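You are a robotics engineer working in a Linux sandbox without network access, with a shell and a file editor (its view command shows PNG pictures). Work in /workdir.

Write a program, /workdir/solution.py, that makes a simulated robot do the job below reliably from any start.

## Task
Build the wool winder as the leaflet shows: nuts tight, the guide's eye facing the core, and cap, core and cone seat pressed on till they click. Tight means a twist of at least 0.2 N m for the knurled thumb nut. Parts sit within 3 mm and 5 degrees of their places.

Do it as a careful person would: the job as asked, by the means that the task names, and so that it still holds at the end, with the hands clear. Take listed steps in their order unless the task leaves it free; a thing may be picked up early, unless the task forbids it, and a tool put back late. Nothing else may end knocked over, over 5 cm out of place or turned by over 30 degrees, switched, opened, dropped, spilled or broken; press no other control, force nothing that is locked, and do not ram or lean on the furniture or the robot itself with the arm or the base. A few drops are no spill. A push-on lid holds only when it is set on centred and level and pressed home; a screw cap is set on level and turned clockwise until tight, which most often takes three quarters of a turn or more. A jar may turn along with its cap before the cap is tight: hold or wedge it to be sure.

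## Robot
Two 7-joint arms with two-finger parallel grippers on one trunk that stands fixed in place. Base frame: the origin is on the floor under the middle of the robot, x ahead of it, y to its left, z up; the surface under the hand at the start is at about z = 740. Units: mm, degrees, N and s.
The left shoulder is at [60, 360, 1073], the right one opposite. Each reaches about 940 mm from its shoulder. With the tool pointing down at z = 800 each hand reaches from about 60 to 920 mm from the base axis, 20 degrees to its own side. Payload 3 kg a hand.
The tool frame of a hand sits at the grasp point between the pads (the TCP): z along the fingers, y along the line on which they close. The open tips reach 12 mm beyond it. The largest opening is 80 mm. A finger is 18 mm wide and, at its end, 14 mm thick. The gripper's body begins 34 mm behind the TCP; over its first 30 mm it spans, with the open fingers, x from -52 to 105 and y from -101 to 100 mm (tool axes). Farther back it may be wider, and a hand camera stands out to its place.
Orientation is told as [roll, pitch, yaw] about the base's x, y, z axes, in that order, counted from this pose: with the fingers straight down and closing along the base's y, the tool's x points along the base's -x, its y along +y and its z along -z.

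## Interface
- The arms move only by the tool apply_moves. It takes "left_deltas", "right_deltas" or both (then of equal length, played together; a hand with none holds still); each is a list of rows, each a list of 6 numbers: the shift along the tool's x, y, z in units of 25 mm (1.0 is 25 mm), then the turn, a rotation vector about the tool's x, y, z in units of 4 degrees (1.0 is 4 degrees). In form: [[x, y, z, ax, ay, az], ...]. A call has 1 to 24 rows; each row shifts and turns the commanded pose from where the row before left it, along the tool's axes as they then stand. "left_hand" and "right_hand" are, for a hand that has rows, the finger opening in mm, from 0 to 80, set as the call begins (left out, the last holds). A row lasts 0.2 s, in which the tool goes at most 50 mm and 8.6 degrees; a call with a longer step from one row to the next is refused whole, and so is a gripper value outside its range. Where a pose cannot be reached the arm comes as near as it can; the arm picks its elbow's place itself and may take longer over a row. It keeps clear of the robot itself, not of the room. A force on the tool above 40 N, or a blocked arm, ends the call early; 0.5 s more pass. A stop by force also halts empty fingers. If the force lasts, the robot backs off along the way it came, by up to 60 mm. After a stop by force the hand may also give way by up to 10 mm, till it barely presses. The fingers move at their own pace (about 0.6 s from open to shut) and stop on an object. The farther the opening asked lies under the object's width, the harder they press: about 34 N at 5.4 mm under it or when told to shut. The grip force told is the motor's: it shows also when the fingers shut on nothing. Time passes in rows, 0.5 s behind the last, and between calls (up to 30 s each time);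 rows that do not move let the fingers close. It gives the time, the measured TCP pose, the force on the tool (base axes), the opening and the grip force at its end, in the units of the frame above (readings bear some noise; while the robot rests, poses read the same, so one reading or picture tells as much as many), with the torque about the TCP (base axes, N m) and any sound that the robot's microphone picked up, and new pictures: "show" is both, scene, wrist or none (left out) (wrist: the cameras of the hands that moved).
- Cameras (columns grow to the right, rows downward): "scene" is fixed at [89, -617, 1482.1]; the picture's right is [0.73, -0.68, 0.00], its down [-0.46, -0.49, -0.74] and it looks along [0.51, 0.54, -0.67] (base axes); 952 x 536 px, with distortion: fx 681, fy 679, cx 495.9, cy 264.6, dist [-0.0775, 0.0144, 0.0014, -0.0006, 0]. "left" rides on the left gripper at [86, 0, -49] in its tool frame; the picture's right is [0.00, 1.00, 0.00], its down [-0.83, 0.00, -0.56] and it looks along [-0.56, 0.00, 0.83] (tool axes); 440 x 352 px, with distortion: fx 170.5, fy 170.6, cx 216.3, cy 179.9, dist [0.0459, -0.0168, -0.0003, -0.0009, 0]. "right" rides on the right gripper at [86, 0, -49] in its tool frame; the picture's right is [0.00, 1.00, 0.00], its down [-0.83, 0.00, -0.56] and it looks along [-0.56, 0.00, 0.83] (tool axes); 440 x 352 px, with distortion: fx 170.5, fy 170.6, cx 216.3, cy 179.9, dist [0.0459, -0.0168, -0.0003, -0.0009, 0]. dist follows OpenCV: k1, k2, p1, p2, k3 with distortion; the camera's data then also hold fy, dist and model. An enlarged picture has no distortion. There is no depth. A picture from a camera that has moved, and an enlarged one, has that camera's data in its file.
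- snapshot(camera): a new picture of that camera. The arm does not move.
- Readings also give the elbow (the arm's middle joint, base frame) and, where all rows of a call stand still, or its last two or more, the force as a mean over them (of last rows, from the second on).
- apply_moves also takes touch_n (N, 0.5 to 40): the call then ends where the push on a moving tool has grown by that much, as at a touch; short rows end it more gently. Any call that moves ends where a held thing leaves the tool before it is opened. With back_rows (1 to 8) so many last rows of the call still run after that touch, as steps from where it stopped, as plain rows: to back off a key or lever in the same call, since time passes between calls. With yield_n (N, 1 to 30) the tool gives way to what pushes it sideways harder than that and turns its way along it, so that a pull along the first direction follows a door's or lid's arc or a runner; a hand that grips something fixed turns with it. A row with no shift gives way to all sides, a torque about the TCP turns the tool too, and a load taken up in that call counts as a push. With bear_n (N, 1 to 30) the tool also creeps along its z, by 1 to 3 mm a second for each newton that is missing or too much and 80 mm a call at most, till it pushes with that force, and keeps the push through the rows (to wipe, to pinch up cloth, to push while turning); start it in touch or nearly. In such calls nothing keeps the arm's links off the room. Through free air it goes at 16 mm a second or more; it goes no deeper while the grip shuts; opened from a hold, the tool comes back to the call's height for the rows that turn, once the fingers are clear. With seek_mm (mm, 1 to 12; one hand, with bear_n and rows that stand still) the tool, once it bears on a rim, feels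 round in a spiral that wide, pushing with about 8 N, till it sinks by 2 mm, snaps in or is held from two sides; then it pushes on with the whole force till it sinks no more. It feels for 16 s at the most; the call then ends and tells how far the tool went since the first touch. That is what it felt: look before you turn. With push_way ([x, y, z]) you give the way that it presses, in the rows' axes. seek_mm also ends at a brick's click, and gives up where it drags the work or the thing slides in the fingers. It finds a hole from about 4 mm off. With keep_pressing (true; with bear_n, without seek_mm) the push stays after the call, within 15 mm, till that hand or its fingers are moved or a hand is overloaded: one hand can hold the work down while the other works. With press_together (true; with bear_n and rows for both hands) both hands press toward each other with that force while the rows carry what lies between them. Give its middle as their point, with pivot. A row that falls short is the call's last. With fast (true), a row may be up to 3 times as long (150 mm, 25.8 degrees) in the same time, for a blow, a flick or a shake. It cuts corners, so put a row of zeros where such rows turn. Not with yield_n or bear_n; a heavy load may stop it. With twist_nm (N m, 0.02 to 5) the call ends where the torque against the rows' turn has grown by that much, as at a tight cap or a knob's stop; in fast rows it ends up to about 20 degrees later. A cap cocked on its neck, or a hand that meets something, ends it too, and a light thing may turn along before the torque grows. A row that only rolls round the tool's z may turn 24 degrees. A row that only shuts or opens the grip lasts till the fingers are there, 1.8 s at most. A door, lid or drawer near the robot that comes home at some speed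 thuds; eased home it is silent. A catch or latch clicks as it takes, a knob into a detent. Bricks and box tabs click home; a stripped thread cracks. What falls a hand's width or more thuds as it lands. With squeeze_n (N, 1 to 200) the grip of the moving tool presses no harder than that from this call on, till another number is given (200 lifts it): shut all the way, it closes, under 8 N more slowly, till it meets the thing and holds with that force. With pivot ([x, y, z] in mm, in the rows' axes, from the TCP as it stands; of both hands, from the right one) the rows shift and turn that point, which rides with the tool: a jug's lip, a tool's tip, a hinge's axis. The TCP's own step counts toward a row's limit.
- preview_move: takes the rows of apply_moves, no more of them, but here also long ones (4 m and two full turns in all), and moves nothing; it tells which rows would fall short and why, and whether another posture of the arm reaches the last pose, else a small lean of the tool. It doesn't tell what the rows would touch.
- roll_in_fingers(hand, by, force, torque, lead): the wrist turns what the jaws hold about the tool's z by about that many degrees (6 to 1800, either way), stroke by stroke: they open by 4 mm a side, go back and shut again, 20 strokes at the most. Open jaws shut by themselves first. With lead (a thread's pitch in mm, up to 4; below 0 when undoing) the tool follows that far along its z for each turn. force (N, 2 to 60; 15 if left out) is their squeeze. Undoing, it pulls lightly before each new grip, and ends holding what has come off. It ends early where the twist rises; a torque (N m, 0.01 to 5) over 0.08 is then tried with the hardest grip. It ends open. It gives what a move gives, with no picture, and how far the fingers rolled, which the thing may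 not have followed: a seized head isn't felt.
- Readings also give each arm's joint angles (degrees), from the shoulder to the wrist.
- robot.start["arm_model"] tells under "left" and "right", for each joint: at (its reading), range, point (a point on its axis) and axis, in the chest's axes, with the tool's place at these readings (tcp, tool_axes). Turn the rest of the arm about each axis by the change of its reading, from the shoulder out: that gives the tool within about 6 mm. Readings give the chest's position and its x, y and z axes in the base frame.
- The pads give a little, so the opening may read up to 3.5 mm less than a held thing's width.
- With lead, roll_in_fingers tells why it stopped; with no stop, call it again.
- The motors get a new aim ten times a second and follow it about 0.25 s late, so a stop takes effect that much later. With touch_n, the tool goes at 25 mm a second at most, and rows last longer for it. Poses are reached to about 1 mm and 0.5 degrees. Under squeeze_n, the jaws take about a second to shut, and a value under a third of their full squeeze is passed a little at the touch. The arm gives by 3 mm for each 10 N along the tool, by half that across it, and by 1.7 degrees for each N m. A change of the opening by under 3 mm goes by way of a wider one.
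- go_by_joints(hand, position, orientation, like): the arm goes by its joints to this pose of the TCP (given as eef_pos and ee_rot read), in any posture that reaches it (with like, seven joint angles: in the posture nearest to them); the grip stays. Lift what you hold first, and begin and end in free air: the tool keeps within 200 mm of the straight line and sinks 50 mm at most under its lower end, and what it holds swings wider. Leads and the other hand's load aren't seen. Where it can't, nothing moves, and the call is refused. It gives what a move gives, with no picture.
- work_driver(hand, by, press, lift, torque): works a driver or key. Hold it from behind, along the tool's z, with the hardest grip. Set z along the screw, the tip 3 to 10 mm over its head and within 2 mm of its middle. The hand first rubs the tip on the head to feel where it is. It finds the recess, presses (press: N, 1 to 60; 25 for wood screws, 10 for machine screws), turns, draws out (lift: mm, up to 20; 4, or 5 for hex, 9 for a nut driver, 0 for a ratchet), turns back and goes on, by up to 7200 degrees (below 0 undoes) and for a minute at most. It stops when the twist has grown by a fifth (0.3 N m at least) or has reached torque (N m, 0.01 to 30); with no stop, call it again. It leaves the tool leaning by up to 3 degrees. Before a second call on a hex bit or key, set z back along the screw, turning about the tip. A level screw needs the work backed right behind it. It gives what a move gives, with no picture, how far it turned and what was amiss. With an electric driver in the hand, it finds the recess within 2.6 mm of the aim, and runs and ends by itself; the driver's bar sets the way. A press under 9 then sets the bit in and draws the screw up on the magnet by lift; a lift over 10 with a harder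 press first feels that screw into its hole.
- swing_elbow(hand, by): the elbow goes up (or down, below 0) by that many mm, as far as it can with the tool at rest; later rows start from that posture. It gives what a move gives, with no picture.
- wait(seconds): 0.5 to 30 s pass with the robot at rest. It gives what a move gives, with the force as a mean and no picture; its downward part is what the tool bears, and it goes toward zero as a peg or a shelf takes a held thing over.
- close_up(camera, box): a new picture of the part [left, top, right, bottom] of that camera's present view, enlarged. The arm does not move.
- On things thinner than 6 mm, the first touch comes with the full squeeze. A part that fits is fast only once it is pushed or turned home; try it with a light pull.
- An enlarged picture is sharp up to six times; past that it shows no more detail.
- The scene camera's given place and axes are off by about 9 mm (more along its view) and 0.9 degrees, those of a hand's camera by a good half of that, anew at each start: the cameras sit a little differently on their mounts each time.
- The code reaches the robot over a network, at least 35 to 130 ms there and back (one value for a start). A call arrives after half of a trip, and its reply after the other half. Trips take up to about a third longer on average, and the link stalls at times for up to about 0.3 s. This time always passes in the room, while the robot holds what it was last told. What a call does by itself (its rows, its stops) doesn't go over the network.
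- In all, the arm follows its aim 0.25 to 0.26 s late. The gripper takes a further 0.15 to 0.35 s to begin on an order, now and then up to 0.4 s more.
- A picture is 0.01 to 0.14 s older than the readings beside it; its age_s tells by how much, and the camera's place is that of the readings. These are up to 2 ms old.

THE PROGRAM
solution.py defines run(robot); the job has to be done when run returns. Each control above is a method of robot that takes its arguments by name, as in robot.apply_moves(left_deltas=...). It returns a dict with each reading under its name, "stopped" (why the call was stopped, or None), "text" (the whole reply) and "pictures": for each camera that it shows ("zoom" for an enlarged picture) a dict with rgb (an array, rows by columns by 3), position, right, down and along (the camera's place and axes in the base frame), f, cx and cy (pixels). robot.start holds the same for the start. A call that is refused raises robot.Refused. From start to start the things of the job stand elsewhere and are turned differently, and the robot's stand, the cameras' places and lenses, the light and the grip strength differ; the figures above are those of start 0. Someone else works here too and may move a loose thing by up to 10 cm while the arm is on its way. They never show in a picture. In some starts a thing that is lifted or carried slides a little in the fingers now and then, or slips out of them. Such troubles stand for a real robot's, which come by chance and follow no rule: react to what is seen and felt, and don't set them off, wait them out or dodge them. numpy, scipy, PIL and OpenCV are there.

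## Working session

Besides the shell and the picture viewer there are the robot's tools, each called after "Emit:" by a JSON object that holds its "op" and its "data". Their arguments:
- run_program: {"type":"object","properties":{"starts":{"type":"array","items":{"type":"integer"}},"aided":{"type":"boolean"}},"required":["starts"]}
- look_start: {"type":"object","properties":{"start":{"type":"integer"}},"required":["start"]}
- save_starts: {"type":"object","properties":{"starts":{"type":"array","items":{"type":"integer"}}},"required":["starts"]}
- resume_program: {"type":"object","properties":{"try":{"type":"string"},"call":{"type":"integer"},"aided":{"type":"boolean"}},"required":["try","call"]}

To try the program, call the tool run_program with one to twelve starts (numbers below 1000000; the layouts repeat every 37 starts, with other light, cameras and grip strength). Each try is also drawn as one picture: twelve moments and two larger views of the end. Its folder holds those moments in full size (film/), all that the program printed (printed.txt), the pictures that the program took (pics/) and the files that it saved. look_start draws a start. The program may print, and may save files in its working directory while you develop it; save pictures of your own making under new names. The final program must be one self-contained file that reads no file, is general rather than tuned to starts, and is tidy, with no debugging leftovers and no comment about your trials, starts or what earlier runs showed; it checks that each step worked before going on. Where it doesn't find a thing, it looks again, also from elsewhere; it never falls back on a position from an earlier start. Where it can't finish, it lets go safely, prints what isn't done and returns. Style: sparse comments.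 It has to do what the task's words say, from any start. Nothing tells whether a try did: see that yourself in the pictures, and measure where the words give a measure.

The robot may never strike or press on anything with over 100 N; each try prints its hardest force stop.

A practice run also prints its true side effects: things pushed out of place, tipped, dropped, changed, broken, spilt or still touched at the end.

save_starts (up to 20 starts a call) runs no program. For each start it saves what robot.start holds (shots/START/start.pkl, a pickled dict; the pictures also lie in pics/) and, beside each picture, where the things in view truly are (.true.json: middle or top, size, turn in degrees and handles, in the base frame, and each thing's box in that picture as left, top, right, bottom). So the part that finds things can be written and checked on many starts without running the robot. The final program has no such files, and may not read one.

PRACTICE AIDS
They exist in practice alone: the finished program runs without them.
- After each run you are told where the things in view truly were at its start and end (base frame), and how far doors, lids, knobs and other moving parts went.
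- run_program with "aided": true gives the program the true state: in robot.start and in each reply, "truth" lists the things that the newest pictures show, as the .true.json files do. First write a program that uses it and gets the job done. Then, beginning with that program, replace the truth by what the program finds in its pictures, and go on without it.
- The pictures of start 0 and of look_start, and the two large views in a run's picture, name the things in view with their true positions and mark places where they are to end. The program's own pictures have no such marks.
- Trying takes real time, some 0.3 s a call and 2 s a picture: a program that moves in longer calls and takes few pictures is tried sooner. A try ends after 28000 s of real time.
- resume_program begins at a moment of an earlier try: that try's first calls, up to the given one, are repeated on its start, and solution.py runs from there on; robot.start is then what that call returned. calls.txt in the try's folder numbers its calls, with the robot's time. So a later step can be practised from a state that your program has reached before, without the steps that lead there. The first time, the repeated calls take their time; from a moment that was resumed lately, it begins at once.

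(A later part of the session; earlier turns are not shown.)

Emit:
{"op": "run_program", "data": {"starts": [15,52,44,50,86,45,51,37,39,40,41,42], "aided": true}}

```text
start 15: the program ran to its end; ended at 1000 s after 610 calls; force stops 0; side effects: none; picture: runs/023_start15/film.png
truly, at the start (base frame, mm): large white gear middle [627.0, 265.0, 762.0], turned -88.0 degrees; yellow gear middle [679.0, 476.0, 751.0], turned -164.0 degrees; small orange gear middle [508.0, 273.0, 762.0], turned -125.0 degrees; black spacer middle [507.0, 147.0, 752.0], turned 113.0 degrees; black spacer middle [680.0, 389.0, 752.0], turned 135.0 degrees; gear cover middle [789.0, 275.0, 757.0], turned -94.0 degrees; red crank middle [516.0, -392.0, 764.0], turned 61.0 degrees; black platter middle [765.0, -56.0, 760.0], turned 25.0 degrees; yarn guide middle [694.0, -416.0, 807.0], turned -12.0 degrees; white tension disc middle [817.0, -144.0, 744.0], turned -121.0 degrees; white tension disc middle [528.0, -161.0, 744.0], turned -72.0 degrees; tension spring middle [931.0, -242.0, 749.0], turned -130.0 degrees; black axle cap middle [744.0, 49.0, 748.0], turned 150.0 degrees; teal core middle [471.0, 8.0, 781.0], turned -158.0 degrees; knurled thumb nut middle [794.0, 15.0, 748.0], turned -54.0 degrees; knurled thumb nut middle [816.0, 119.0, 748.0], turned -136.0 degrees
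truly, at the end (base frame, mm): large white gear middle [672.0, 100.0, 776.0], turned -104.0 degrees; yellow gear middle [672.0, 40.0, 765.0], turned 164.0 degrees; small orange gear middle [672.0, 4.0, 776.0], turned -164.0 degrees; black spacer middle [673.0, 155.0, 764.0], turned 114.0 degrees; black spacer middle [672.0, -50.0, 764.0], turned 106.0 degrees; gear cover middle [672.0, 52.0, 780.0], turned -90.0 degrees; red crank middle [676.0, 120.0, 815.0], turned -101.0 degrees; black platter middle [673.0, 4.0, 806.0], turned 16.0 degrees; yarn guide middle [602.0, 4.0, 811.0], turned 90.0 degrees; white tension disc middle [608.0, -85.0, 777.0], turned -106.0 degrees; white tension disc middle [607.0, -84.0, 768.0], turned -58.0 degrees; tension spring middle [607.0, -85.0, 791.0], turned -130.0 degrees; black axle cap middle [672.0, 100.0, 819.0], turned 180.0 degrees; teal core middle [673.0, 4.0, 848.0], turned -143.0 degrees; knurled thumb nut middle [607.0, -85.0, 808.0], turned -103.0 degrees; knurled thumb nut middle [672.0, 155.0, 791.0], turned -157.0 degrees
cpu 74 s, clock 1000 s

start 52: the program ran to its end; ended at 1923 s after 1185 calls; force stops 1, the hardest at 40 N; side effects: none; picture: runs/023_start52/film.png
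truly, at the start (base frame, mm): large white gear middle [627.0, 265.0, 762.0], turned -88.0 degrees; yellow gear middle [679.0, 476.0, 751.0], turned -164.0 degrees; small orange gear middle [508.0, 273.0, 762.0], turned -125.0 degrees; black spacer middle [507.0, 147.0, 752.0], turned 114.0 degrees; black spacer middle [680.0, 389.0, 752.0], turned 135.0 degrees; gear cover middle [789.0, 275.0, 757.0], turned -94.0 degrees; red crank middle [517.0, -392.0, 764.0], turned 61.0 degrees; black platter middle [765.0, -56.0, 760.0], turned 25.0 degrees; yarn guide middle [694.0, -416.0, 807.0], turned -12.0 degrees; white tension disc middle [817.0, -144.0, 744.0], turned -121.0 degrees; white tension disc middle [528.0, -161.0, 744.0], turned -72.0 degrees; tension spring middle [931.0, -242.0, 749.0], turned -130.0 degrees; black axle cap middle [744.0, 49.0, 748.0], turned 150.0 degrees; teal core middle [471.0, 8.0, 781.0], turned -158.0 degrees; knurled thumb nut middle [794.0, 16.0, 748.0], turned -54.0 degrees; knurled thumb nut middle [816.0, 120.0, 748.0], turned -136.0 degrees
truly, at the end (base frame, mm): large white gear middle [672.0, 101.0, 776.0], turned -105.0 degrees; yellow gear middle [672.0, 40.0, 765.0], turned 166.0 degrees; small orange gear middle [672.0, 4.0, 776.0], turned -134.0 degrees; black spacer middle [672.0, 155.0, 764.0], turned 115.0 degrees; black spacer middle [672.0, -50.0, 764.0], turned 110.0 degrees; gear cover middle [673.0, 53.0, 780.0], turned -90.0 degrees; red crank middle [692.0, 106.0, 815.0], turned -165.0 degrees; black platter middle [672.0, 4.0, 806.0], turned -14.0 degrees; yarn guide middle [495.0, -68.0, 751.0], turned 30.0 degrees; white tension disc middle [607.0, -85.0, 777.0], turned -106.0 degrees; white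 tension disc middle [607.0, -85.0, 768.0], turned -57.0 degrees; tension spring middle [608.0, -86.0, 791.0], turned -127.0 degrees; black axle cap middle [672.0, 101.0, 819.0], turned 152.0 degrees; teal core middle [672.0, 4.0, 848.0], turned -143.0 degrees; knurled thumb nut middle [607.0, -85.0, 808.0], turned -106.0 degrees; knurled thumb nut middle [672.0, 155.0, 791.0], turned -158.0 degrees
Stopped: the yarn guide could not be taken. Not done: yarn guide
cpu 235 s, clock 1923 s

start 44: the program ran to its end; ended at 976 s after 578 calls; force stops 1, the hardest at 40 N; side effects: none; picture: runs/023_start44/film.png
truly, at the start (base frame, mm): large white gear middle [524.0, 405.0, 762.0], turned 164.0 degrees; yellow gear middle [810.0, 433.0, 751.0], turned -40.0 degrees; small orange gear middle [750.0, 90.0, 762.0], turned -172.0 degrees; black spacer middle [672.0, 184.0, 752.0], turned 9.0 degrees; black spacer middle [457.0, 184.0, 752.0], turned -65.0 degrees; gear cover middle [760.0, 248.0, 757.0], turned -88.0 degrees; red crank middle [666.0, -289.0, 757.0], turned 69.0 degrees; black platter middle [482.0, -117.0, 760.0], turned -78.0 degrees; yarn guide middle [741.0, -422.0, 807.0], turned -1.0 degrees; white tension disc middle [888.0, -323.0, 744.0], turned -121.0 degrees; white tension disc middle [804.0, -416.0, 744.0], turned 176.0 degrees; tension spring middle [811.0, -333.0, 749.0], turned 135.0 degrees; black axle cap middle [465.0, -265.0, 748.0], turned -40.0 degrees; teal core middle [610.0, -310.0, 781.0], turned 97.0 degrees; knurled thumb nut middle [686.0, 280.0, 748.0], turned 20.0 degrees; knurled thumb nut middle [475.0, -35.0, 748.0], turned -146.0 degrees
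truly, at the end (base frame, mm): large white gear middle [622.0, 51.0, 776.0], turned 136.0 degrees; yellow gear middle [622.0, -10.0, 765.0], turned -75.0 degrees; small orange gear middle [622.0, -46.0, 776.0], turned 165.0 degrees; black spacer middle [622.0, 105.0, 764.0], turned -7.0 degrees; black spacer middle [622.0, -100.0, 764.0], turned -79.0 degrees; gear cover middle [622.0, 2.0, 780.0], turned -90.0 degrees; red crank middle [627.0, 70.0, 815.0], turned -105.0 degrees; black platter middle [622.0, -46.0, 806.0], turned -75.0 degrees; yarn guide middle [552.0, -46.0, 811.0], turned 90.0 degrees; white tension disc middle [557.0, -135.0, 768.0], turned -106.0 degrees; white tension disc middle [557.0, -135.0, 777.0], turned -139.0 degrees; tension spring middle [556.0, -135.0, 791.0], turned 150.0 degrees; black axle cap middle [622.0, 51.0, 819.0], turned -9.0 degrees; teal core middle [622.0, -46.0, 848.0], turned 127.0 degrees; knurled thumb nut middle [557.0, -135.0, 808.0], turned -51.0 degrees; knurled thumb nut middle [622.0, 105.0, 791.0], turned -157.0 degrees
cpu 84 s, clock 976 s

start 50: the program ran to its end; ended at 1011 s after 574 calls; force stops 0; side effects: none; picture: runs/023_start50/film.png
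truly, at the start (base frame, mm): large white gear middle [647.0, 482.0, 762.0], turned 22.0 degrees; yellow gear middle [531.0, 328.0, 751.0], turned -14.0 degrees; small orange gear middle [529.0, 176.0, 762.0], turned 129.0 degrees; black spacer middle [824.0, 246.0, 752.0], turned -162.0 degrees; black spacer middle [756.0, -15.0, 752.0], turned -154.0 degrees; gear cover middle [750.0, 273.0, 757.0], turned -94.0 degrees; red crank middle [703.0, -143.0, 764.0], turned -34.0 degrees; black platter middle [632.0, -325.0, 760.0], turned -80.0 degrees; yarn guide middle [790.0, -410.0, 807.0], turned 8.0 degrees; white tension disc middle [709.0, 14.0, 744.0], turned -114.0 degrees; white tension disc middle [702.0, -464.0, 744.0], turned -165.0 degrees; tension spring middle [705.0, -32.0, 749.0], turned -97.0 degrees; black axle cap middle [693.0, -336.0, 748.0], turned 47.0 degrees; teal core middle [448.0, -148.0, 781.0], turned -39.0 degrees; knurled thumb nut middle [488.0, -32.0, 748.0], turned 153.0 degrees; knurled thumb nut middle [762.0, 29.0, 748.0], turned -45.0 degrees
truly, at the end (base frame, mm): large white gear middle [622.0, 51.0, 776.0], turned -15.0 degrees; yellow gear middle [622.0, -10.0, 765.0], turned -44.0 degrees; small orange gear middle [622.0, -46.0, 776.0], turned 102.0 degrees; black spacer middle [622.0, -100.0, 764.0], turned 170.0 degrees; black spacer middle [622.0, 105.0, 764.0], turned -137.0 degrees; gear cover middle [621.0, 3.0, 780.0], turned -90.0 degrees; red crank middle [617.0, 70.0, 815.0], turned -75.0 degrees; black platter middle [622.0, -46.0, 806.0], turned -17.0 degrees; yarn guide middle [552.0, -46.0, 811.0], turned 90.0 degrees; white tension disc middle [557.0, -134.0, 768.0], turned -129.0 degrees; white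 tension disc middle [557.0, -135.0, 777.0], turned -135.0 degrees; tension spring middle [556.0, -136.0, 791.0], turned -179.0 degrees; black axle cap middle [622.0, 51.0, 820.0], turned 77.0 degrees; teal core middle [622.0, -46.0, 848.0], turned -38.0 degrees; knurled thumb nut middle [622.0, 105.0, 791.0], turned 134.0 degrees; knurled thumb nut middle [622.0, -100.0, 791.0], turned -84.0 degrees
cpu 59 s, clock 1011 s

start 86: the program ran to its end; ended at 1009 s after 578 calls; force stops 1, the hardest at 40 N; side effects: none; picture: runs/023_start86/film.png
truly, at the start (base frame, mm): large white gear middle [458.0, 522.0, 762.0], turned 55.0 degrees; yellow gear middle [613.0, 589.0, 751.0], turned 33.0 degrees; small orange gear middle [532.0, 319.0, 762.0], turned 154.0 degrees; black spacer middle [478.0, 63.0, 752.0], turned -114.0 degrees; black spacer middle [472.0, 200.0, 752.0], turned -175.0 degrees; gear cover middle [760.0, 333.0, 757.0], turned -91.0 degrees; red crank middle [408.0, -51.0, 764.0], turned 46.0 degrees; black platter middle [609.0, -204.0, 760.0], turned -37.0 degrees; yarn guide middle [740.0, -308.0, 807.0], turned 3.0 degrees; white tension disc middle [545.0, -387.0, 744.0], turned -63.0 degrees; white tension disc middle [772.0, 22.0, 744.0], turned 40.0 degrees; tension spring middle [711.0, -207.0, 757.0], turned -33.0 degrees; black axle cap middle [747.0, 74.0, 748.0], turned 82.0 degrees; teal core middle [938.0, -230.0, 781.0], turned 87.0 degrees; knurled thumb nut middle [379.0, 200.0, 748.0], turned -174.0 degrees; knurled thumb nut middle [710.0, 168.0, 748.0], turned -18.0 degrees
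truly, at the end (base frame, mm): large white gear middle [622.0, 151.0, 776.0], turned 16.0 degrees; yellow gear middle [622.0, 90.0, 765.0], turned 0.0 degrees; small orange gear middle [622.0, 53.0, 776.0], turned 134.0 degrees; black spacer middle [622.0, 205.0, 764.0], turned -102.0 degrees; black spacer middle [622.0, 0.0, 764.0], turned 171.0 degrees; gear cover middle [622.0, 103.0, 780.0], turned -90.0 degrees; red crank middle [627.0, 170.0, 815.0], turned -104.0 degrees; black platter middle [622.0, 54.0, 806.0], turned -46.0 degrees; yarn guide middle [552.0, 54.0, 811.0], turned 90.0 degrees; white tension disc middle [557.0, -34.0, 777.0], turned -33.0 degrees; white tension disc middle [557.0, -35.0, 768.0], turned 40.0 degrees; tension spring middle [558.0, -36.0, 791.0], turned -19.0 degrees; black axle cap middle [622.0, 150.0, 819.0], turned 67.0 degrees; teal core middle [622.0, 54.0, 848.0], turned 102.0 degrees; knurled thumb nut middle [557.0, -35.0, 808.0], turned 133.0 degrees; knurled thumb nut middle [622.0, 205.0, 791.0], turned -43.0 degrees
cpu 69 s, clock 1008 s

start 45: the program ran to its end; ended at 2910 s after 1550 calls; force stops 0; side effects: none; picture: runs/023_start45/film.png
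truly, at the start (base frame, mm): large white gear middle [537.0, 337.0, 762.0], turned 177.0 degrees; yellow gear middle [509.0, 446.0, 751.0], turned -15.0 degrees; small orange gear middle [668.0, 464.0, 762.0], turned -89.0 degrees; black spacer middle [889.0, 360.0, 752.0], turned -37.0 degrees; black spacer middle [686.0, 329.0, 752.0], turned -151.0 degrees; gear cover middle [762.0, 406.0, 757.0], turned -92.0 degrees; red crank middle [702.0, -197.0, 753.0], turned -47.0 degrees; black platter middle [896.0, -359.0, 760.0], turned 3.0 degrees; yarn guide middle [795.0, -313.0, 807.0], turned 9.0 degrees; white tension disc middle [771.0, -17.0, 744.0], turned 93.0 degrees; white tension disc middle [833.0, -80.0, 744.0], turned -31.0 degrees; tension spring middle [561.0, -169.0, 749.0], turned 5.0 degrees; black axle cap middle [756.0, -91.0, 748.0], turned 57.0 degrees; teal core middle [893.0, -174.0, 781.0], turned -37.0 degrees; knurled thumb nut middle [754.0, 194.0, 748.0], turned 170.0 degrees; knurled thumb nut middle [838.0, 34.0, 748.0], turned 156.0 degrees
truly, at the end (base frame, mm): large white gear middle [672.0, 151.0, 776.0], turned 165.0 degrees; yellow gear middle [672.0, 90.0, 765.0], turned -45.0 degrees; small orange gear middle [672.0, 54.0, 776.0], turned -133.0 degrees; black spacer middle [672.0, 1.0, 764.0], turned -97.0 degrees; black spacer middle [672.0, 205.0, 764.0], turned -165.0 degrees; gear cover middle [672.0, 102.0, 780.0], turned -90.0 degrees; red crank middle [702.0, -197.0, 753.0], turned -47.0 degrees; black platter middle [896.0, -359.0, 760.0], turned 3.0 degrees; yarn guide middle [795.0, -313.0, 807.0], turned 9.0 degrees; white tension disc middle [771.0, -17.0, 744.0], turned 93.0 degrees; white tension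 disc middle [833.0, -80.0, 744.0], turned -31.0 degrees; tension spring middle [561.0, -169.0, 749.0], turned 5.0 degrees; black axle cap middle [756.0, -91.0, 748.0], turned 57.0 degrees; teal core middle [893.0, -174.0, 781.0], turned -37.0 degrees; knurled thumb nut middle [672.0, 205.0, 791.0], turned 146.0 degrees; knurled thumb nut middle [672.0, 0.0, 791.0], turned 132.0 degrees
Stopped: no crank is in sight. Not done: crank, platter, axle cap, core, tension disc, tension disc, tension spring, thumb nut, cone seat, yarn guide
cpu 763 s, clock 2910 s

start 51: the program ran to its end; ended at 455 s after 232 calls; force stops 0; side effects: none; picture: runs/023_start51/film.png
truly, at the start (base frame, mm): large white gear middle [937.0, 287.0, 762.0], turned 98.0 degrees; yellow gear middle [471.0, 344.0, 751.0], turned -85.0 degrees; small orange gear middle [652.0, 363.0, 762.0], turned -145.0 degrees; black spacer middle [489.0, 178.0, 752.0], turned 98.0 degrees; black spacer middle [888.0, 391.0, 752.0], turned -131.0 degrees; gear cover middle [795.0, 262.0, 757.0], turned -90.0 degrees; red crank middle [770.0, -233.0, 764.0], turned 123.0 degrees; black platter middle [524.0, -86.0, 760.0], turned 103.0 degrees; yarn guide middle [846.0, -373.0, 807.0], turned 0.0 degrees; white tension disc middle [776.0, -425.0, 744.0], turned 16.0 degrees; white tension disc middle [524.0, -224.0, 744.0], turned -50.0 degrees; tension spring middle [826.0, -138.0, 749.0], turned -165.0 degrees; black axle cap middle [692.0, -248.0, 748.0], turned -155.0 degrees; teal core middle [685.0, -321.0, 781.0], turned 88.0 degrees; knurled thumb nut middle [716.0, 281.0, 748.0], turned 47.0 degrees; knurled thumb nut middle [775.0, -62.0, 748.0], turned 38.0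 degrees
truly, at the end (base frame, mm): large white gear middle [672.0, 101.0, 776.0], turned 75.0 degrees; yellow gear middle [672.0, 40.0, 765.0], turned -104.0 degrees; small orange gear middle [672.0, 4.0, 776.0], turned 168.0 degrees; black spacer middle [672.0, -50.0, 764.0], turned 128.0 degrees; black spacer middle [672.0, 155.0, 764.0], turned 170.0 degrees; gear cover middle [635.0, 56.0, 768.0], turned -87.0 degrees; red crank middle [770.0, -233.0, 764.0], turned 123.0 degrees; black platter middle [524.0, -86.0, 760.0], turned 103.0 degrees; yarn guide middle [846.0, -373.0, 807.0], turned 0.0 degrees; white tension disc middle [776.0, -425.0, 744.0], turned 16.0 degrees; white tension disc middle [524.0, -224.0, 744.0], turned -50.0 degrees; tension spring middle [826.0, -138.0, 749.0], turned -165.0 degrees; black axle cap middle [692.0, -248.0, 748.0], turned -155.0 degrees; teal core middle [685.0, -321.0, 781.0], turned 88.0 degrees; knurled thumb nut middle [716.0, 281.0, 748.0], turned 47.0 degrees; knurled thumb nut middle [775.0, -62.0, 748.0], turned 38.0 degrees
Stopped: too many steps. Not done: gear cover, thumb nut, thumb nut, crank, platter, axle cap, core, tension disc, tension disc, tension spring, thumb nut, cone seat, yarn guide
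cpu 110 s, clock 455 s

start 37: the program ran to its end; ended at 963 s after 589 calls; force stops 0; side effects: none; picture: runs/023_start37/film.png
truly, at the start (base frame, mm): large white gear middle [430.0, 245.0, 762.0], turned -146.0 degrees; yellow gear middle [503.0, 477.0, 751.0], turned -173.0 degrees; small orange gear middle [550.0, 392.0, 762.0], turned 109.0 degrees; black spacer middle [791.0, 123.0, 752.0], turned 10.0 degrees; black spacer middle [890.0, 300.0, 752.0], turned 110.0 degrees; gear cover middle [706.0, 397.0, 757.0], turned -85.0 degrees; red crank middle [758.0, -74.0, 764.0], turned 139.0 degrees; black platter middle [901.0, -265.0, 760.0], turned 169.0 degrees; yarn guide middle [757.0, -300.0, 807.0], turned 0.0 degrees; white tension disc middle [653.0, -179.0, 744.0], turned 98.0 degrees; white tension disc middle [492.0, -204.0, 744.0], turned 118.0 degrees; tension spring middle [845.0, -305.0, 749.0], turned 80.0 degrees; black axle cap middle [681.0, -278.0, 748.0], turned 93.0 degrees; teal core middle [526.0, -337.0, 781.0], turned -83.0 degrees; knurled thumb nut middle [760.0, 74.0, 748.0], turned -101.0 degrees; knurled thumb nut middle [579.0, 310.0, 748.0], turned 135.0 degrees
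truly, at the end (base frame, mm): large white gear middle [622.0, 150.0, 776.0], turned -150.0 degrees; yellow gear middle [622.0, 90.0, 765.0], turned 142.0 degrees; small orange gear middle [622.0, 54.0, 776.0], turned 59.0 degrees; black spacer middle [622.0, 205.0, 764.0], turned -52.0 degrees; black spacer middle [622.0, 0.0, 764.0], turned 53.0 degrees; gear cover middle [622.0, 102.0, 780.0], turned -90.0 degrees; red crank middle [622.0, 171.0, 815.0], turned -90.0 degrees; black platter middle [622.0, 54.0, 806.0], turned -121.0 degrees; yarn guide middle [552.0, 54.0, 811.0], turned 90.0 degrees; white tension disc middle [557.0, -35.0, 768.0], turned 113.0 degrees; white tension disc middle [557.0, -35.0, 777.0], turned 133.0 degrees; tension spring middle [556.0, -36.0, 791.0], turned 109.0 degrees; black axle cap middle [622.0, 150.0, 819.0], turned 121.0 degrees; teal core middle [622.0, 54.0, 848.0], turned -53.0 degrees; knurled thumb nut middle [622.0, 0.0, 791.0], turned -144.0 degrees; knurled thumb nut middle [557.0, -35.0, 808.0], turned 85.0 degrees
cpu 61 s, clock 963 s

start 39: the program ran to its end; ended at 1054 s after 602 calls; force stops 0; side effects: none; picture: runs/023_start39/film.png
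truly, at the start (base frame, mm): large white gear middle [506.0, 174.0, 762.0], turned 125.0 degrees; yellow gear middle [699.0, 319.0, 751.0], turned 84.0 degrees; small orange gear middle [720.0, 602.0, 762.0], turned 76.0 degrees; black spacer middle [556.0, 61.0, 752.0], turned -111.0 degrees; black spacer middle [473.0, 549.0, 752.0], turned -69.0 degrees; gear cover middle [800.0, 417.0, 757.0], turned -76.0 degrees; red crank middle [720.0, -348.0, 764.0], turned 21.0 degrees; black platter middle [612.0, -175.0, 760.0], turned -10.0 degrees; yarn guide middle [828.0, -289.0, 807.0], turned -7.0 degrees; white tension disc middle [639.0, -270.0, 744.0], turned 96.0 degrees; white tension disc middle [792.0, 129.0, 744.0], turned 78.0 degrees; tension spring middle [735.0, -126.0, 749.0], turned 154.0 degrees; black axle cap middle [532.0, -39.0, 748.0], turned -46.0 degrees; teal core middle [817.0, -17.0, 781.0], turned -92.0 degrees; knurled thumb nut middle [606.0, 333.0, 748.0], turned -142.0 degrees; knurled thumb nut middle [767.0, -83.0, 748.0], turned 155.0 degrees
truly, at the end (base frame, mm): large white gear middle [672.0, 200.0, 776.0], turned 135.0 degrees; yellow gear middle [672.0, 140.0, 765.0], turned 78.0 degrees; small orange gear middle [672.0, 103.0, 776.0], turned 37.0 degrees; black spacer middle [672.0, 255.0, 764.0], turned 173.0 degrees; black spacer middle [672.0, 50.0, 764.0], turned -99.0 degrees; gear cover middle [673.0, 152.0, 780.0], turned -90.0 degrees; red crank middle [692.0, 206.0, 815.0], turned -165.0 degrees; black platter middle [672.0, 103.0, 806.0], turned 37.0 degrees; yarn guide middle [602.0, 104.0, 811.0], turned 90.0 degrees; white tension disc middle [607.0, 16.0, 777.0], turned 126.0 degrees; white tension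 disc middle [607.0, 15.0, 768.0], turned 63.0 degrees; tension spring middle [608.0, 15.0, 791.0], turned 169.0 degrees; black axle cap middle [672.0, 200.0, 819.0], turned -17.0 degrees; teal core middle [672.0, 103.0, 848.0], turned -77.0 degrees; knurled thumb nut middle [607.0, 15.0, 808.0], turned 163.0 degrees; knurled thumb nut middle [672.0, 50.0, 791.0], turned 146.0 degrees
cpu 70 s, clock 1054 s

start 40: the program ran to its end; ended at 1647 s after 894 calls; force stops 0; side effects: none; picture: runs/023_start40/film.png
truly, at the start (base frame, mm): large white gear middle [744.0, 240.0, 762.0], turned 151.0 degrees; yellow gear middle [546.0, 448.0, 751.0], turned -30.0 degrees; small orange gear middle [603.0, 521.0, 762.0], turned 108.0 degrees; black spacer middle [680.0, 405.0, 752.0], turned -13.0 degrees; black spacer middle [608.0, 474.0, 752.0], turned -73.0 degrees; gear cover middle [767.0, 440.0, 757.0], turned -92.0 degrees; red crank middle [613.0, -21.0, 773.0], turned -144.0 degrees; black platter middle [469.0, -110.0, 760.0], turned 140.0 degrees; yarn guide middle [761.0, -176.0, 807.0], turned -2.0 degrees; white tension disc middle [545.0, -99.0, 744.0], turned 67.0 degrees; white tension disc middle [419.0, -6.0, 744.0], turned 141.0 degrees; tension spring middle [721.0, 15.0, 749.0], turned 134.0 degrees; black axle cap middle [617.0, -83.0, 748.0], turned 5.0 degrees; teal core middle [450.0, 65.0, 781.0], turned -66.0 degrees; knurled thumb nut middle [413.0, 279.0, 748.0], turned 30.0 degrees; knurled thumb nut middle [626.0, 419.0, 748.0], turned -29.0 degrees
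truly, at the end (base frame, mm): large white gear middle [622.0, 251.0, 776.0], turned 151.0 degrees; yellow gear middle [622.0, 190.0, 765.0], turned -53.0 degrees; small orange gear middle [622.0, 154.0, 776.0], turned 61.0 degrees; black spacer middle [622.0, 101.0, 764.0], turned -53.0 degrees; black spacer middle [622.0, 305.0, 764.0], turned -113.0 degrees; gear cover middle [622.0, 202.0, 780.0], turned -90.0 degrees; red crank middle [622.0, 271.0, 815.0], turned -90.0 degrees; black platter middle [622.0, 154.0, 806.0], turned 122.0 degrees; yarn guide middle [550.0, 207.0, 770.0], turned -90.0 degrees; white tension disc middle [557.0, 65.0, 777.0], turned 84.0 degrees; white tension disc middle [557.0, 65.0, 768.0], turned 153.0 degrees; tension spring middle [557.0, 67.0, 791.0], turned 135.0 degrees; black axle cap middle [622.0, 251.0, 819.0], turned 34.0 degrees; teal core middle [622.0, 154.0, 848.0], turned -50.0 degrees; knurled thumb nut middle [622.0, 305.0, 791.0], turned 8.0 degrees; knurled thumb nut middle [622.0, 100.0, 791.0], turned -81.0 degrees
Stopped: the yarn guide could not be taken. Not done: yarn guide
cpu 178 s, clock 1647 s

start 41: the program ran to its end; ended at 933 s after 552 calls; force stops 0; side effects: none; picture: runs/023_start41/film.png
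truly, at the start (base frame, mm): large white gear middle [644.0, 299.0, 762.0], turned 139.0 degrees; yellow gear middle [449.0, 342.0, 751.0], turned 28.0 degrees; small orange gear middle [474.0, 131.0, 762.0], turned -132.0 degrees; black spacer middle [533.0, 233.0, 752.0], turned 121.0 degrees; black spacer middle [780.0, -27.0, 752.0], turned 81.0 degrees; gear cover middle [766.0, 190.0, 757.0], turned -86.0 degrees; red crank middle [646.0, -485.0, 764.0], turned -45.0 degrees; black platter middle [509.0, -558.0, 760.0], turned 71.0 degrees; yarn guide middle [715.0, -376.0, 807.0], turned -16.0 degrees; white tension disc middle [743.0, -73.0, 744.0], turned -113.0 degrees; white tension disc middle [371.0, -462.0, 744.0], turned -80.0 degrees; tension spring middle [504.0, -387.0, 749.0], turned -39.0 degrees; black axle cap middle [687.0, 6.0, 748.0], turned -41.0 degrees; teal core middle [526.0, -328.0, 781.0], turned -175.0 degrees; knurled thumb nut middle [708.0, -146.0, 748.0], turned -112.0 degrees; knurled thumb nut middle [481.0, -112.0, 748.0], turned -72.0 degrees
truly, at the end (base frame, mm): large white gear middle [622.0, 50.0, 776.0], turned 119.0 degrees; yellow gear middle [622.0, -10.0, 765.0], turned -8.0 degrees; small orange gear middle [622.0, -46.0, 776.0], turned -148.0 degrees; black spacer middle [622.0, -99.0, 764.0], turned 85.0 degrees; black spacer middle [622.0, 105.0, 764.0], turned 110.0 degrees; gear cover middle [622.0, 3.0, 780.0], turned -90.0 degrees; red crank middle [612.0, 68.0, 815.0], turned -61.0 degrees; black platter middle [622.0, -46.0, 806.0], turned 92.0 degrees; yarn guide middle [552.0, -46.0, 811.0], turned 90.0 degrees; white tension disc middle [557.0, -135.0, 768.0], turned -114.0 degrees; white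 tension disc middle [557.0, -135.0, 777.0], turned -33.0 degrees; tension spring middle [556.0, -134.0, 791.0], turned -7.0 degrees; black axle cap middle [622.0, 51.0, 819.0], turned -55.0 degrees; teal core middle [622.0, -46.0, 848.0], turned -145.0 degrees; knurled thumb nut middle [622.0, -100.0, 791.0], turned -137.0 degrees; knurled thumb nut middle [622.0, 105.0, 791.0], turned -68.0 degrees
cpu 62 s, clock 933 s

start 42: the program ran to its end; ended at 1050 s after 580 calls; force stops 1, the hardest at 40 N; side effects: none; picture: runs/023_start42/film.png
truly, at the start (base frame, mm): large white gear middle [403.0, 129.0, 762.0], turned 176.0 degrees; yellow gear middle [416.0, 274.0, 751.0], turned 36.0 degrees; small orange gear middle [579.0, 311.0, 762.0], turned -90.0 degrees; black spacer middle [619.0, 443.0, 752.0], turned 108.0 degrees; black spacer middle [495.0, 394.0, 752.0], turned -128.0 degrees; gear cover middle [774.0, 325.0, 757.0], turned -88.0 degrees; red crank middle [516.0, -260.0, 764.0], turned -28.0 degrees; black platter middle [428.0, -292.0, 760.0], turned 99.0 degrees; yarn guide middle [674.0, -379.0, 807.0], turned -1.0 degrees; white tension disc middle [611.0, -193.0, 744.0], turned -148.0 degrees; white tension disc middle [782.0, -309.0, 744.0], turned -67.0 degrees; tension spring middle [762.0, -44.0, 749.0], turned 2.0 degrees; black axle cap middle [537.0, -181.0, 748.0], turned 1.0 degrees; teal core middle [401.0, -194.0, 781.0], turned 112.0 degrees; knurled thumb nut middle [481.0, 190.0, 748.0], turned 63.0 degrees; knurled thumb nut middle [468.0, 44.0, 748.0], turned 135.0 degrees
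truly, at the end (base frame, mm): large white gear middle [622.0, 150.0, 776.0], turned -169.0 degrees; yellow gear middle [622.0, 90.0, 765.0], turned 19.0 degrees; small orange gear middle [622.0, 54.0, 776.0], turned -107.0 degrees; black spacer middle [622.0, 0.0, 764.0], turned 33.0 degrees; black spacer middle [622.0, 205.0, 764.0], turned -158.0 degrees; gear cover middle [622.0, 102.0, 780.0], turned -90.0 degrees; red crank middle [630.0, 170.0, 815.0], turned -112.0 degrees; black platter middle [622.0, 54.0, 806.0], turned 133.0 degrees; yarn guide middle [552.0, 54.0, 811.0], turned 90.0 degrees; white tension disc middle [557.0, -35.0, 777.0], turned -124.0 degrees; white tension disc middle [557.0, -35.0, 768.0], turned -34.0 degrees; tension spring middle [557.0, -34.0, 791.0], turned 17.0 degrees; black axle cap middle [622.0, 151.0, 820.0], turned 31.0 degrees; teal core middle [622.0, 54.0, 848.0], turned 127.0 degrees; knurled thumb nut middle [622.0, 0.0, 791.0], turned 25.0 degrees; knurled thumb nut middle [622.0, 205.0, 791.0], turned 127.0 degrees
cpu 67 s, clock 1049 s
```

```bash
cd /workdir/dev; cp ../solution.py /tmp/sol023.py; mkdir -p old23; cp sol.py old23/; grep -n "fit tension spring" ../runs/023_start52/notes.txt | head -2; awk '/fit tension spring/{f=1} f' ../runs/023_start52/notes.txt | grep -v "stroke\|tighten" | cut -c1-190 | head -90
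```

```text
170:[401 733s] == fit tension spring
173:[412 752s] == fit tension spring
[401 733s] == fit tension spring
[403 736s] examine tension spring ((spacer 0.0) (axle cap -0.0) (tension spring 0.0)) [-1.39  0.62 -0.  ]
[412 752s] TROUBLE Trouble('the tension spring could not be taken') ((left [ 431.1  481.5 1032.3] None) (right [ 502.3 -436.5  815.5] None))
[412 752s] == fit tension spring
[412 752s] search tension spring 0
[425 779s] TROUBLE Trouble('the tension spring could not be taken') ((left [644.4 -68.  874.1] None) (right [ 430.9 -480.7 1027.8] None))
[425 779s] == fit tension spring
[425 779s] search tension spring 0
[443 808s] examine yarn guide ((yarn guide 0.65)) [-0.53  1.37  0.  ]
[443 808s] grasp right yarn guide tcp in part [  0.   0. 113.] lean 0.0 roll (548.88 5.92) q7 21.5
[446 813s]   shut 4.4 error [-1.85 -0.37 -1.21] force [0.6 0.  0.3]
[448 816s]   load (0.4 0.66) [ 7.    0.6  -0.62] [-0.02  1.1  -0.17]
[452 821s] set down yarn guide 3.61 [438.98 -98.54 801.68]
[458 830s] examine tension spring ((spacer 0.33) (axle cap 0.49) (tension spring 0.49)) [ 0.64  0.53 -0.02]
[460 830s] grasp right tension spring tcp in part [-9.66 -2.59 19.  ] lean 40.0 roll (702.26 -197.15) q7 -152.0
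[463 836s]   shut 11.9 error [-0.39  0.18  0.12] force [-0.2  0.3  0.7]
[466 843s]   load (0.32 0.25) [-0.46  0.11 -1.42] [-0.54 -0.97 -0.45]
[470 847s] set down tension spring 0.62 [ 420.39 -220.74  749.42]
[474 858s] unwind right (-144.0 40.1 129.2 148.8 -34.2 63.7 9.5)
[475 863s] == fit tension spring
[477 866s] examine tension spring ((tension spring 0.68)) [ 0.   -0.86 -0.01]
[477 866s] grasp right tension spring tcp in part [ 0.  0. 16.] lean 0.0 roll (317.71 -23.99) q7 -12.7
[480 870s]   shut 12.3 error [-3.5   2.4   1.91] force [-0.1 -0.3  0.7]
[482 874s]   load (0.52 0.38) [-0.74 -0.04 -0.33] [-0.01  0.89  0.  ]
[482 874s]   base shift True [-0.49  0.33  0.  ]
[482 874s]   verify tension disc 0.77 [-0.94 -0.46  0.18] turn -0.0
[482 874s]   verify tension disc 0.81 [-0.78 -0.07  0.33] turn -0.0
[485 879s]   lowered 0.51 force [ 0.4 -0.1  0.6] off [ 0.63 -1.05]
[488 882s]   verify tension spring 0.89 [ 0.96 -1.43 -0.18] turn -0.0
[488 882s] == fit thumb nut
[490 885s] examine thumb nut ((thumb nut 0.01)) [-3.16 -2.04 -0.  ]
[499 902s] TROUBLE Trouble('the thumb nut could not be taken') ((left [471.  214.7 819.5] None) (right [ 431.9 -481.8 1027.5] None))
[499 902s] == fit thumb nut
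[499 902s] search thumb nut 0
[503 909s] examine thumb nut ((thumb nut 0.64) (tension disc 0.47)) [ 2.25 -1.42 -0.02]
[503 909s] grasp left thumb nut tcp in part [ 0.   0.  15.2] lean 0.0 roll (323.09 -121.05) q7 -102.0
[506 914s]   shut 26.3 error [-0.94  1.2   1.43] force [-0.4  0.2 -0.1]
[508 918s]   load (0.77 0.68) [ 0.   -0.2  -0.38] [-0.04  1.45 -0.  ]
[508 918s]   base shift True [ 0.64  1.18 -0.  ]
[508 918s]   verify tension disc 0.83 [0.66 1.1  0.07] turn 0.0
[508 918s]   verify tension disc 0.86 [ 0.85  1.32 -0.02] turn 0.0
[508 918s]   verify tension spring 0.65 [ 0.45 -0.14 -0.12] turn -0.0
[512 922s]   lowered 15.22 force [0.2 0.9 0.3] off [0.76 0.57]
[513 928s]   sought 6.42 force [-1.9  0.2  0.3] off [ 0.06 -0.04] clock: 928.1
[516 931s]   verify thumb nut 0.63 [-0.93 -0.51 -0.56] turn -0.0
[516 931s] == screw thumb nut
[516 931s] screw right 112 116 [0.64 1.18 6.42]
[629 1107s] == fit cone seat
[631 1110s] examine cone seat ((cone seat 0.43)) [-0.89  0.52  0.06]
[631 1110s] grasp right cone seat tcp in part [ 0.  0. 16.] lean 0.0 roll (432.11 -66.2) q7 -60.7
[634 1115s]   shut 48.1 error [-0.84 -0.87 -2.25] force [-0.1 -0.1 -0.9]
[636 1118s]   load (0.74 0.68) [ 0.58  0.47 -0.53] [-0.08  0.19 -0.  ]
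[636 1118s]   base shift False [0. 0. 0.]
[640 1122s]   lowered 13.75 force [-1.   0.4  0.3] off [-0.01 -0.34]
[641 1125s]   sought 0.45 force [ 0.4 -0.1  0.6] off [-0.76 -0.06] clock: 1125.3
[644 1128s]   verify cone seat 0.92 [-0.39  0.16 -0.13] turn 0.0
[644 1128s] == fit yarn guide
[646 1131s] examine yarn guide ((yarn guide 0.31)) [8.53 4.98 0.01]
[651 1141s] study ((yarn guide -0.04)) [479.36 -77.04 745.6 ] [0.82 0.56 0.07]
[651 1141s] TROUBLE Trouble('the yarn guide could not be taken') ((left [434.3 -78.6 908.7] None) (right [ 429.5 -480.3 1032.4] None))
[651 1141s] == fit yarn guide
[651 1141s] search yarn guide 0
[670 1171s] search yarn guide 1
[684 1185s] search yarn guide 2
[698 1202s] search yarn guide 3
[712 1218s] search yarn guide 4
[726 1233s] TROUBLE Trouble('no yarn guide is in sight') ((left [ 433.5  482.3 1026.5] None) (right [ 432.2 -478.3 1026.3] None))
[726 1233s] == fit yarn guide
[726 1233s] search yarn guide 0
[745 1264s] study ((yarn guide 0.38)) [494.33 -70.04 749.84] [ 0.85  0.52 -0.05]
[745 1264s] TROUBLE Trouble('the yarn guide could not be taken') ((left [490.5 -52.8 859.6] None) (right [ 431.1 -481.5 1034.1] None))
[745 1264s] == fit yarn guide
[745 1264s] search yarn guide 0
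[769 1308s] study ((yarn guide 0.31)) [495.34 -70.93 749.49] [ 0.9   0.44 -0.02]
[769 1308s] TROUBLE Trouble('the yarn guide could not be taken') ((left [488.9 -52.  856.6] None) (right [ 429.9 -477.2 1026.9] None))
[769 1308s] == fit yarn guide
[769 1308s] search yarn guide 0
[793 1350s] study ((yarn guide 0.35)) [495.76 -70.27 750.07] [ 0.89  0.45 -0.01]
[793 1350s] TROUBLE Trouble('the yarn guide could not be taken') ((left [491.8 -46.8 860.4] None) (right [ 427.4 -480.5 1028.9] None))
[793 1350s] == fit yarn guide
[793 1350s] search yarn guide 0
[812 1382s] search yarn guide 1
[826 1395s] search yarn guide 2
[840 1410s] unwind right (113.1 36.5 -133.3 149.2 29.8 61.2 -41.8)
[841 1415s] search yarn guide 3
[855 1432s] search yarn guide 4
[869 1446s] TROUBLE Trouble('no yarn guide is in sight') ((left [ 431.2  480.2 1022.2] None) (right [ 431.4 -476.8 1029.6] None))
[869 1446s] == fit yarn guide
[869 1446s] search yarn guide 0
[883 1463s] search yarn guide 1
```

```bash
cd /workdir/dev; awk '/fit yarn guide/{f=1} f' ../runs/023_start40/notes.txt | cut -c1-190 | head -24; echo; awk '/fit gear cover/{f=1} f' ../runs/023_start51/notes.txt | cut -c1-190 | head -40; echo;  awk '/fit crank/{f=1} f' ../runs/023_start45/notes.txt | cut -c1-190 | head -16; head -5 ../runs/023_start45/notes.txt | cut -c1-200
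```

```text
[581 1003s] == fit yarn guide
[583 1008s] examine yarn guide ((yarn guide 0.63)) [-1.73  1.98  0.01]
[583 1008s] grasp right yarn guide tcp in part [  0.   0. 113.] lean 0.0 roll (636.57 16.16) q7 17.0
[586 1012s]   shut 4.5 error [ 0.18  0.89 -0.04] force [-0.3 -1.  -0.8]
[588 1017s]   load (0.57 0.61) [0.85 0.52 2.98] [ 0.12 -0.03  0.09]
[588 1017s]   base shift True [ 0.11  0.04 -0.  ]
[592 1021s]   lowered 17.23 force [0.3 0.1 0.6] off [-0.3  -0.41]
[593 1038s]   sought 14.92 force [0.2 0.6 8.3] off [0.89 0.51] clock: 1038.2
[594 1039s]   lowered 15.04 force [ 0.5 -0.5  0.4] off [ 0.18 -1.  ]
[595 1056s]   sought 12.73 force [ 0.4 -0.1  8.4] off [ 0.91 -0.91] clock: 1056.5
[596 1058s]   lowered 12.63 force [ 0.  -0.2  1.7] off [ 1.   -0.71]
[597 1075s]   sought 10.72 force [-0.5  0.2  9.1] off [ 0.49 -0.5 ] clock: 1074.8
[598 1076s]   lowered 10.83 force [1.1 1.1 2.2] off [ 0.09 -0.9 ]
[599 1093s]   sought 8.93 force [-0.5 -0.1  8.5] off [-0.59 -1.32] clock: 1093.0
[600 1094s]   lowered 9.14 force [-1.2  0.1  2. ] off [-0.2  -1.22]
[601 1111s]   sought 7.13 force [0.1 1.6 8.6] off [ 0.09 -0.5 ] clock: 1111.3
[602 1112s]   lowered 7.32 force [-1.4  0.9  2.1] off [ 0.69 -1.4 ]
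[603 1130s]   sought 5.33 force [-0.2  1.4  6. ] off [ 0.99 -2.51] clock: 1129.6
[604 1131s]   lowered 5.43 force [ 0.3 -0.7  1.7] off [ 0.6  -4.01]
[605 1148s]   sought 3.53 force [ 0.4 -0.1  7.2] off [ 2.1 -3. ] clock: 1147.8
[606 1149s]   lowered 3.33 force [-1.3  0.   1.1] off [ 1.   -4.41]
[607 1166s]   sought 1.03 force [-0.3  0.4  7.1] off [ 1.3  -4.01] clock: 1166.1
[610 1169s]   verify yarn guide 0.15 [-0.85  1.34  0.13] turn -2.48
[612 1172s]   verify yarn guide 0.3 [-1.72 -0.11 -0.23] turn 0.37

[202 340s] == fit gear cover
[205 350s] examine gear cover ((gear cover 0.92)) [-0.44  0.14  0.16]
[205 350s] grasp left gear cover tcp in part [48.  0. 10.] lean 0.0 roll (660.57 -82.27) q7 -102.9
[208 355s]   shut 51.7 error [-1.51 -1.32 -0.34] force [0.6 0.1 0.2]
[210 358s]   load (0.44 0.61) [ 3.18 -0.12  2.1 ] [-0.03 -0.61  0.31]
[210 358s]   base shift True [ 0.22 -0.    0.  ]
[210 358s]   verify white gear 0.73 [-0.86 -0.57  0.23] turn 0.22
[210 358s]   verify yellow gear 0.52 [ 0.2  -0.01  0.16] turn 0.01
[210 358s]   verify orange gear 0.51 [-0.21 -1.59 -0.09] turn -6.3
[210 358s]   verify spacer 0.78 [ 0.78  0.24 -0.02] turn 0.0
[211 360s] TROUBLE Slipped('the gear cover left the fingers') ((left [666.5  47.2 838.7] stopped in row 4 (left hand): the held thing left the tool; the commanded pose is now the measured on
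[212 364s] == fit gear cover
[212 364s] search gear cover 0
[214 368s] cover (0.0 0.4 0.4) [637.54  44.8  751.33] [-0.47 -0.09  0.88]
[216 374s] cover (0.16 0.87 0.19) [633.9   56.06 768.08] [-0.5  -0.03  0.86]
[216 374s] TROUBLE Trouble('the gear cover could not be taken') ((left [585.5 192.6 922.2] None) (right [ 427.8 -480.  1030. ] None))
[217 387s] == fit gear cover
[217 387s] search gear cover 0
[219 391s] cover (0.93 0.63) [633.77  55.85 767.76] [-0.5  -0.03  0.87]
[219 391s] TROUBLE Trouble('the gear cover could not be taken') ((left [640.5  63.  886.1] None) (right [ 427.8 -480.  1030. ] None))
[220 399s] == fit gear cover
[220 399s] search gear cover 0
[222 403s] cover (0.64 0.93) [633.93  56.05 767.81] [-0.5  -0.03  0.87]
[222 403s] TROUBLE Trouble('the gear cover could not be taken') ((left [638.9  59.6 887.7] None) (right [ 427.8 -480.  1030. ] None))
[223 414s] == fit gear cover
[223 414s] search gear cover 0
[225 417s] cover (0.39 0.63) [637.04  54.55 760.26] [-0.49  0.02  0.87]
[225 417s] TROUBLE Trouble('the gear cover could not be taken') ((left [643.9  63.3 888.3] None) (right [ 427.8 -480.  1030. ] None))
[226 428s] == fit gear cover
[226 428s] search gear cover 0
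[228 431s] cover (0.92 0.66) [634.23  55.82 767.88] [-0.5  -0.03  0.87]
[228 431s] TROUBLE Trouble('the gear cover could not be taken') ((left [640.7  59.1 886.7] None) (right [ 427.8 -480.  1030. ] None))
[229 442s] == fit gear cover
[229 442s] search gear cover 0
[231 445s] cover (0.75 0.65) [635.52  55.71 763.35] [-0.48  0.01  0.88]
[231 445s] TROUBLE Trouble('the gear cover could not be taken') ((left [639.7  61.3 888.6] None) (right [ 427.8 -480.  1030. ] None))

[288 506s] == fit crank
[288 506s] search crank 0
[306 532s] study ((crank 0.1)) [ 706.81 -193.9   758.37] [-0.56 -0.26 -0.79]
[306 532s] search crank 1
[324 566s] study ((crank 0.18)) [ 709.99 -196.74  763.77] [-0.76 -0.62  0.19]
[324 566s] search crank 2
[342 602s] study ((crank 0.18)) [ 715.5  -191.65  760.95] [-0.32  0.42 -0.85]
[342 602s] search crank 3
[360 639s] study ((crank 0.17)) [ 712.59 -193.53  759.35] [-0.32  0.52 -0.79]
[360 639s] search crank 4
[378 676s] study ((crank 0.16)) [ 712.58 -190.53  762.09] [-0.41  0.55 -0.72]
[378 676s] TROUBLE Trouble('no crank is in sight') ((left [ 433.2  480.1 1028.8] None) (right [ 729.5 -178.4  850.4] None))
[378 676s] == fit crank
[378 676s] search crank 0
[396 713s] study ((crank 0.13)) [ 711.97 -191.53  760.41] [-0.38  0.29 -0.88]
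[396 713s] search crank 1
[35 58s] study ((crank 0.24)) [ 705.88 -199.3   756.57] [-0.78 -0.63 -0.03]
[35 58s] == fit white gear
[38 76s] examine white gear ((white gear 0.85)) [ 0.19 -0.42  0.14]
[38 76s] grasp left white gear tcp in part [ 0.  0. 33.] lean 0.0 roll (399.69 -30.22) q7 -10.0
[42 83s]   shut 21.6 error [-0.09  0.14  0.96] force [ 0.3 -0.2  0.5]
```

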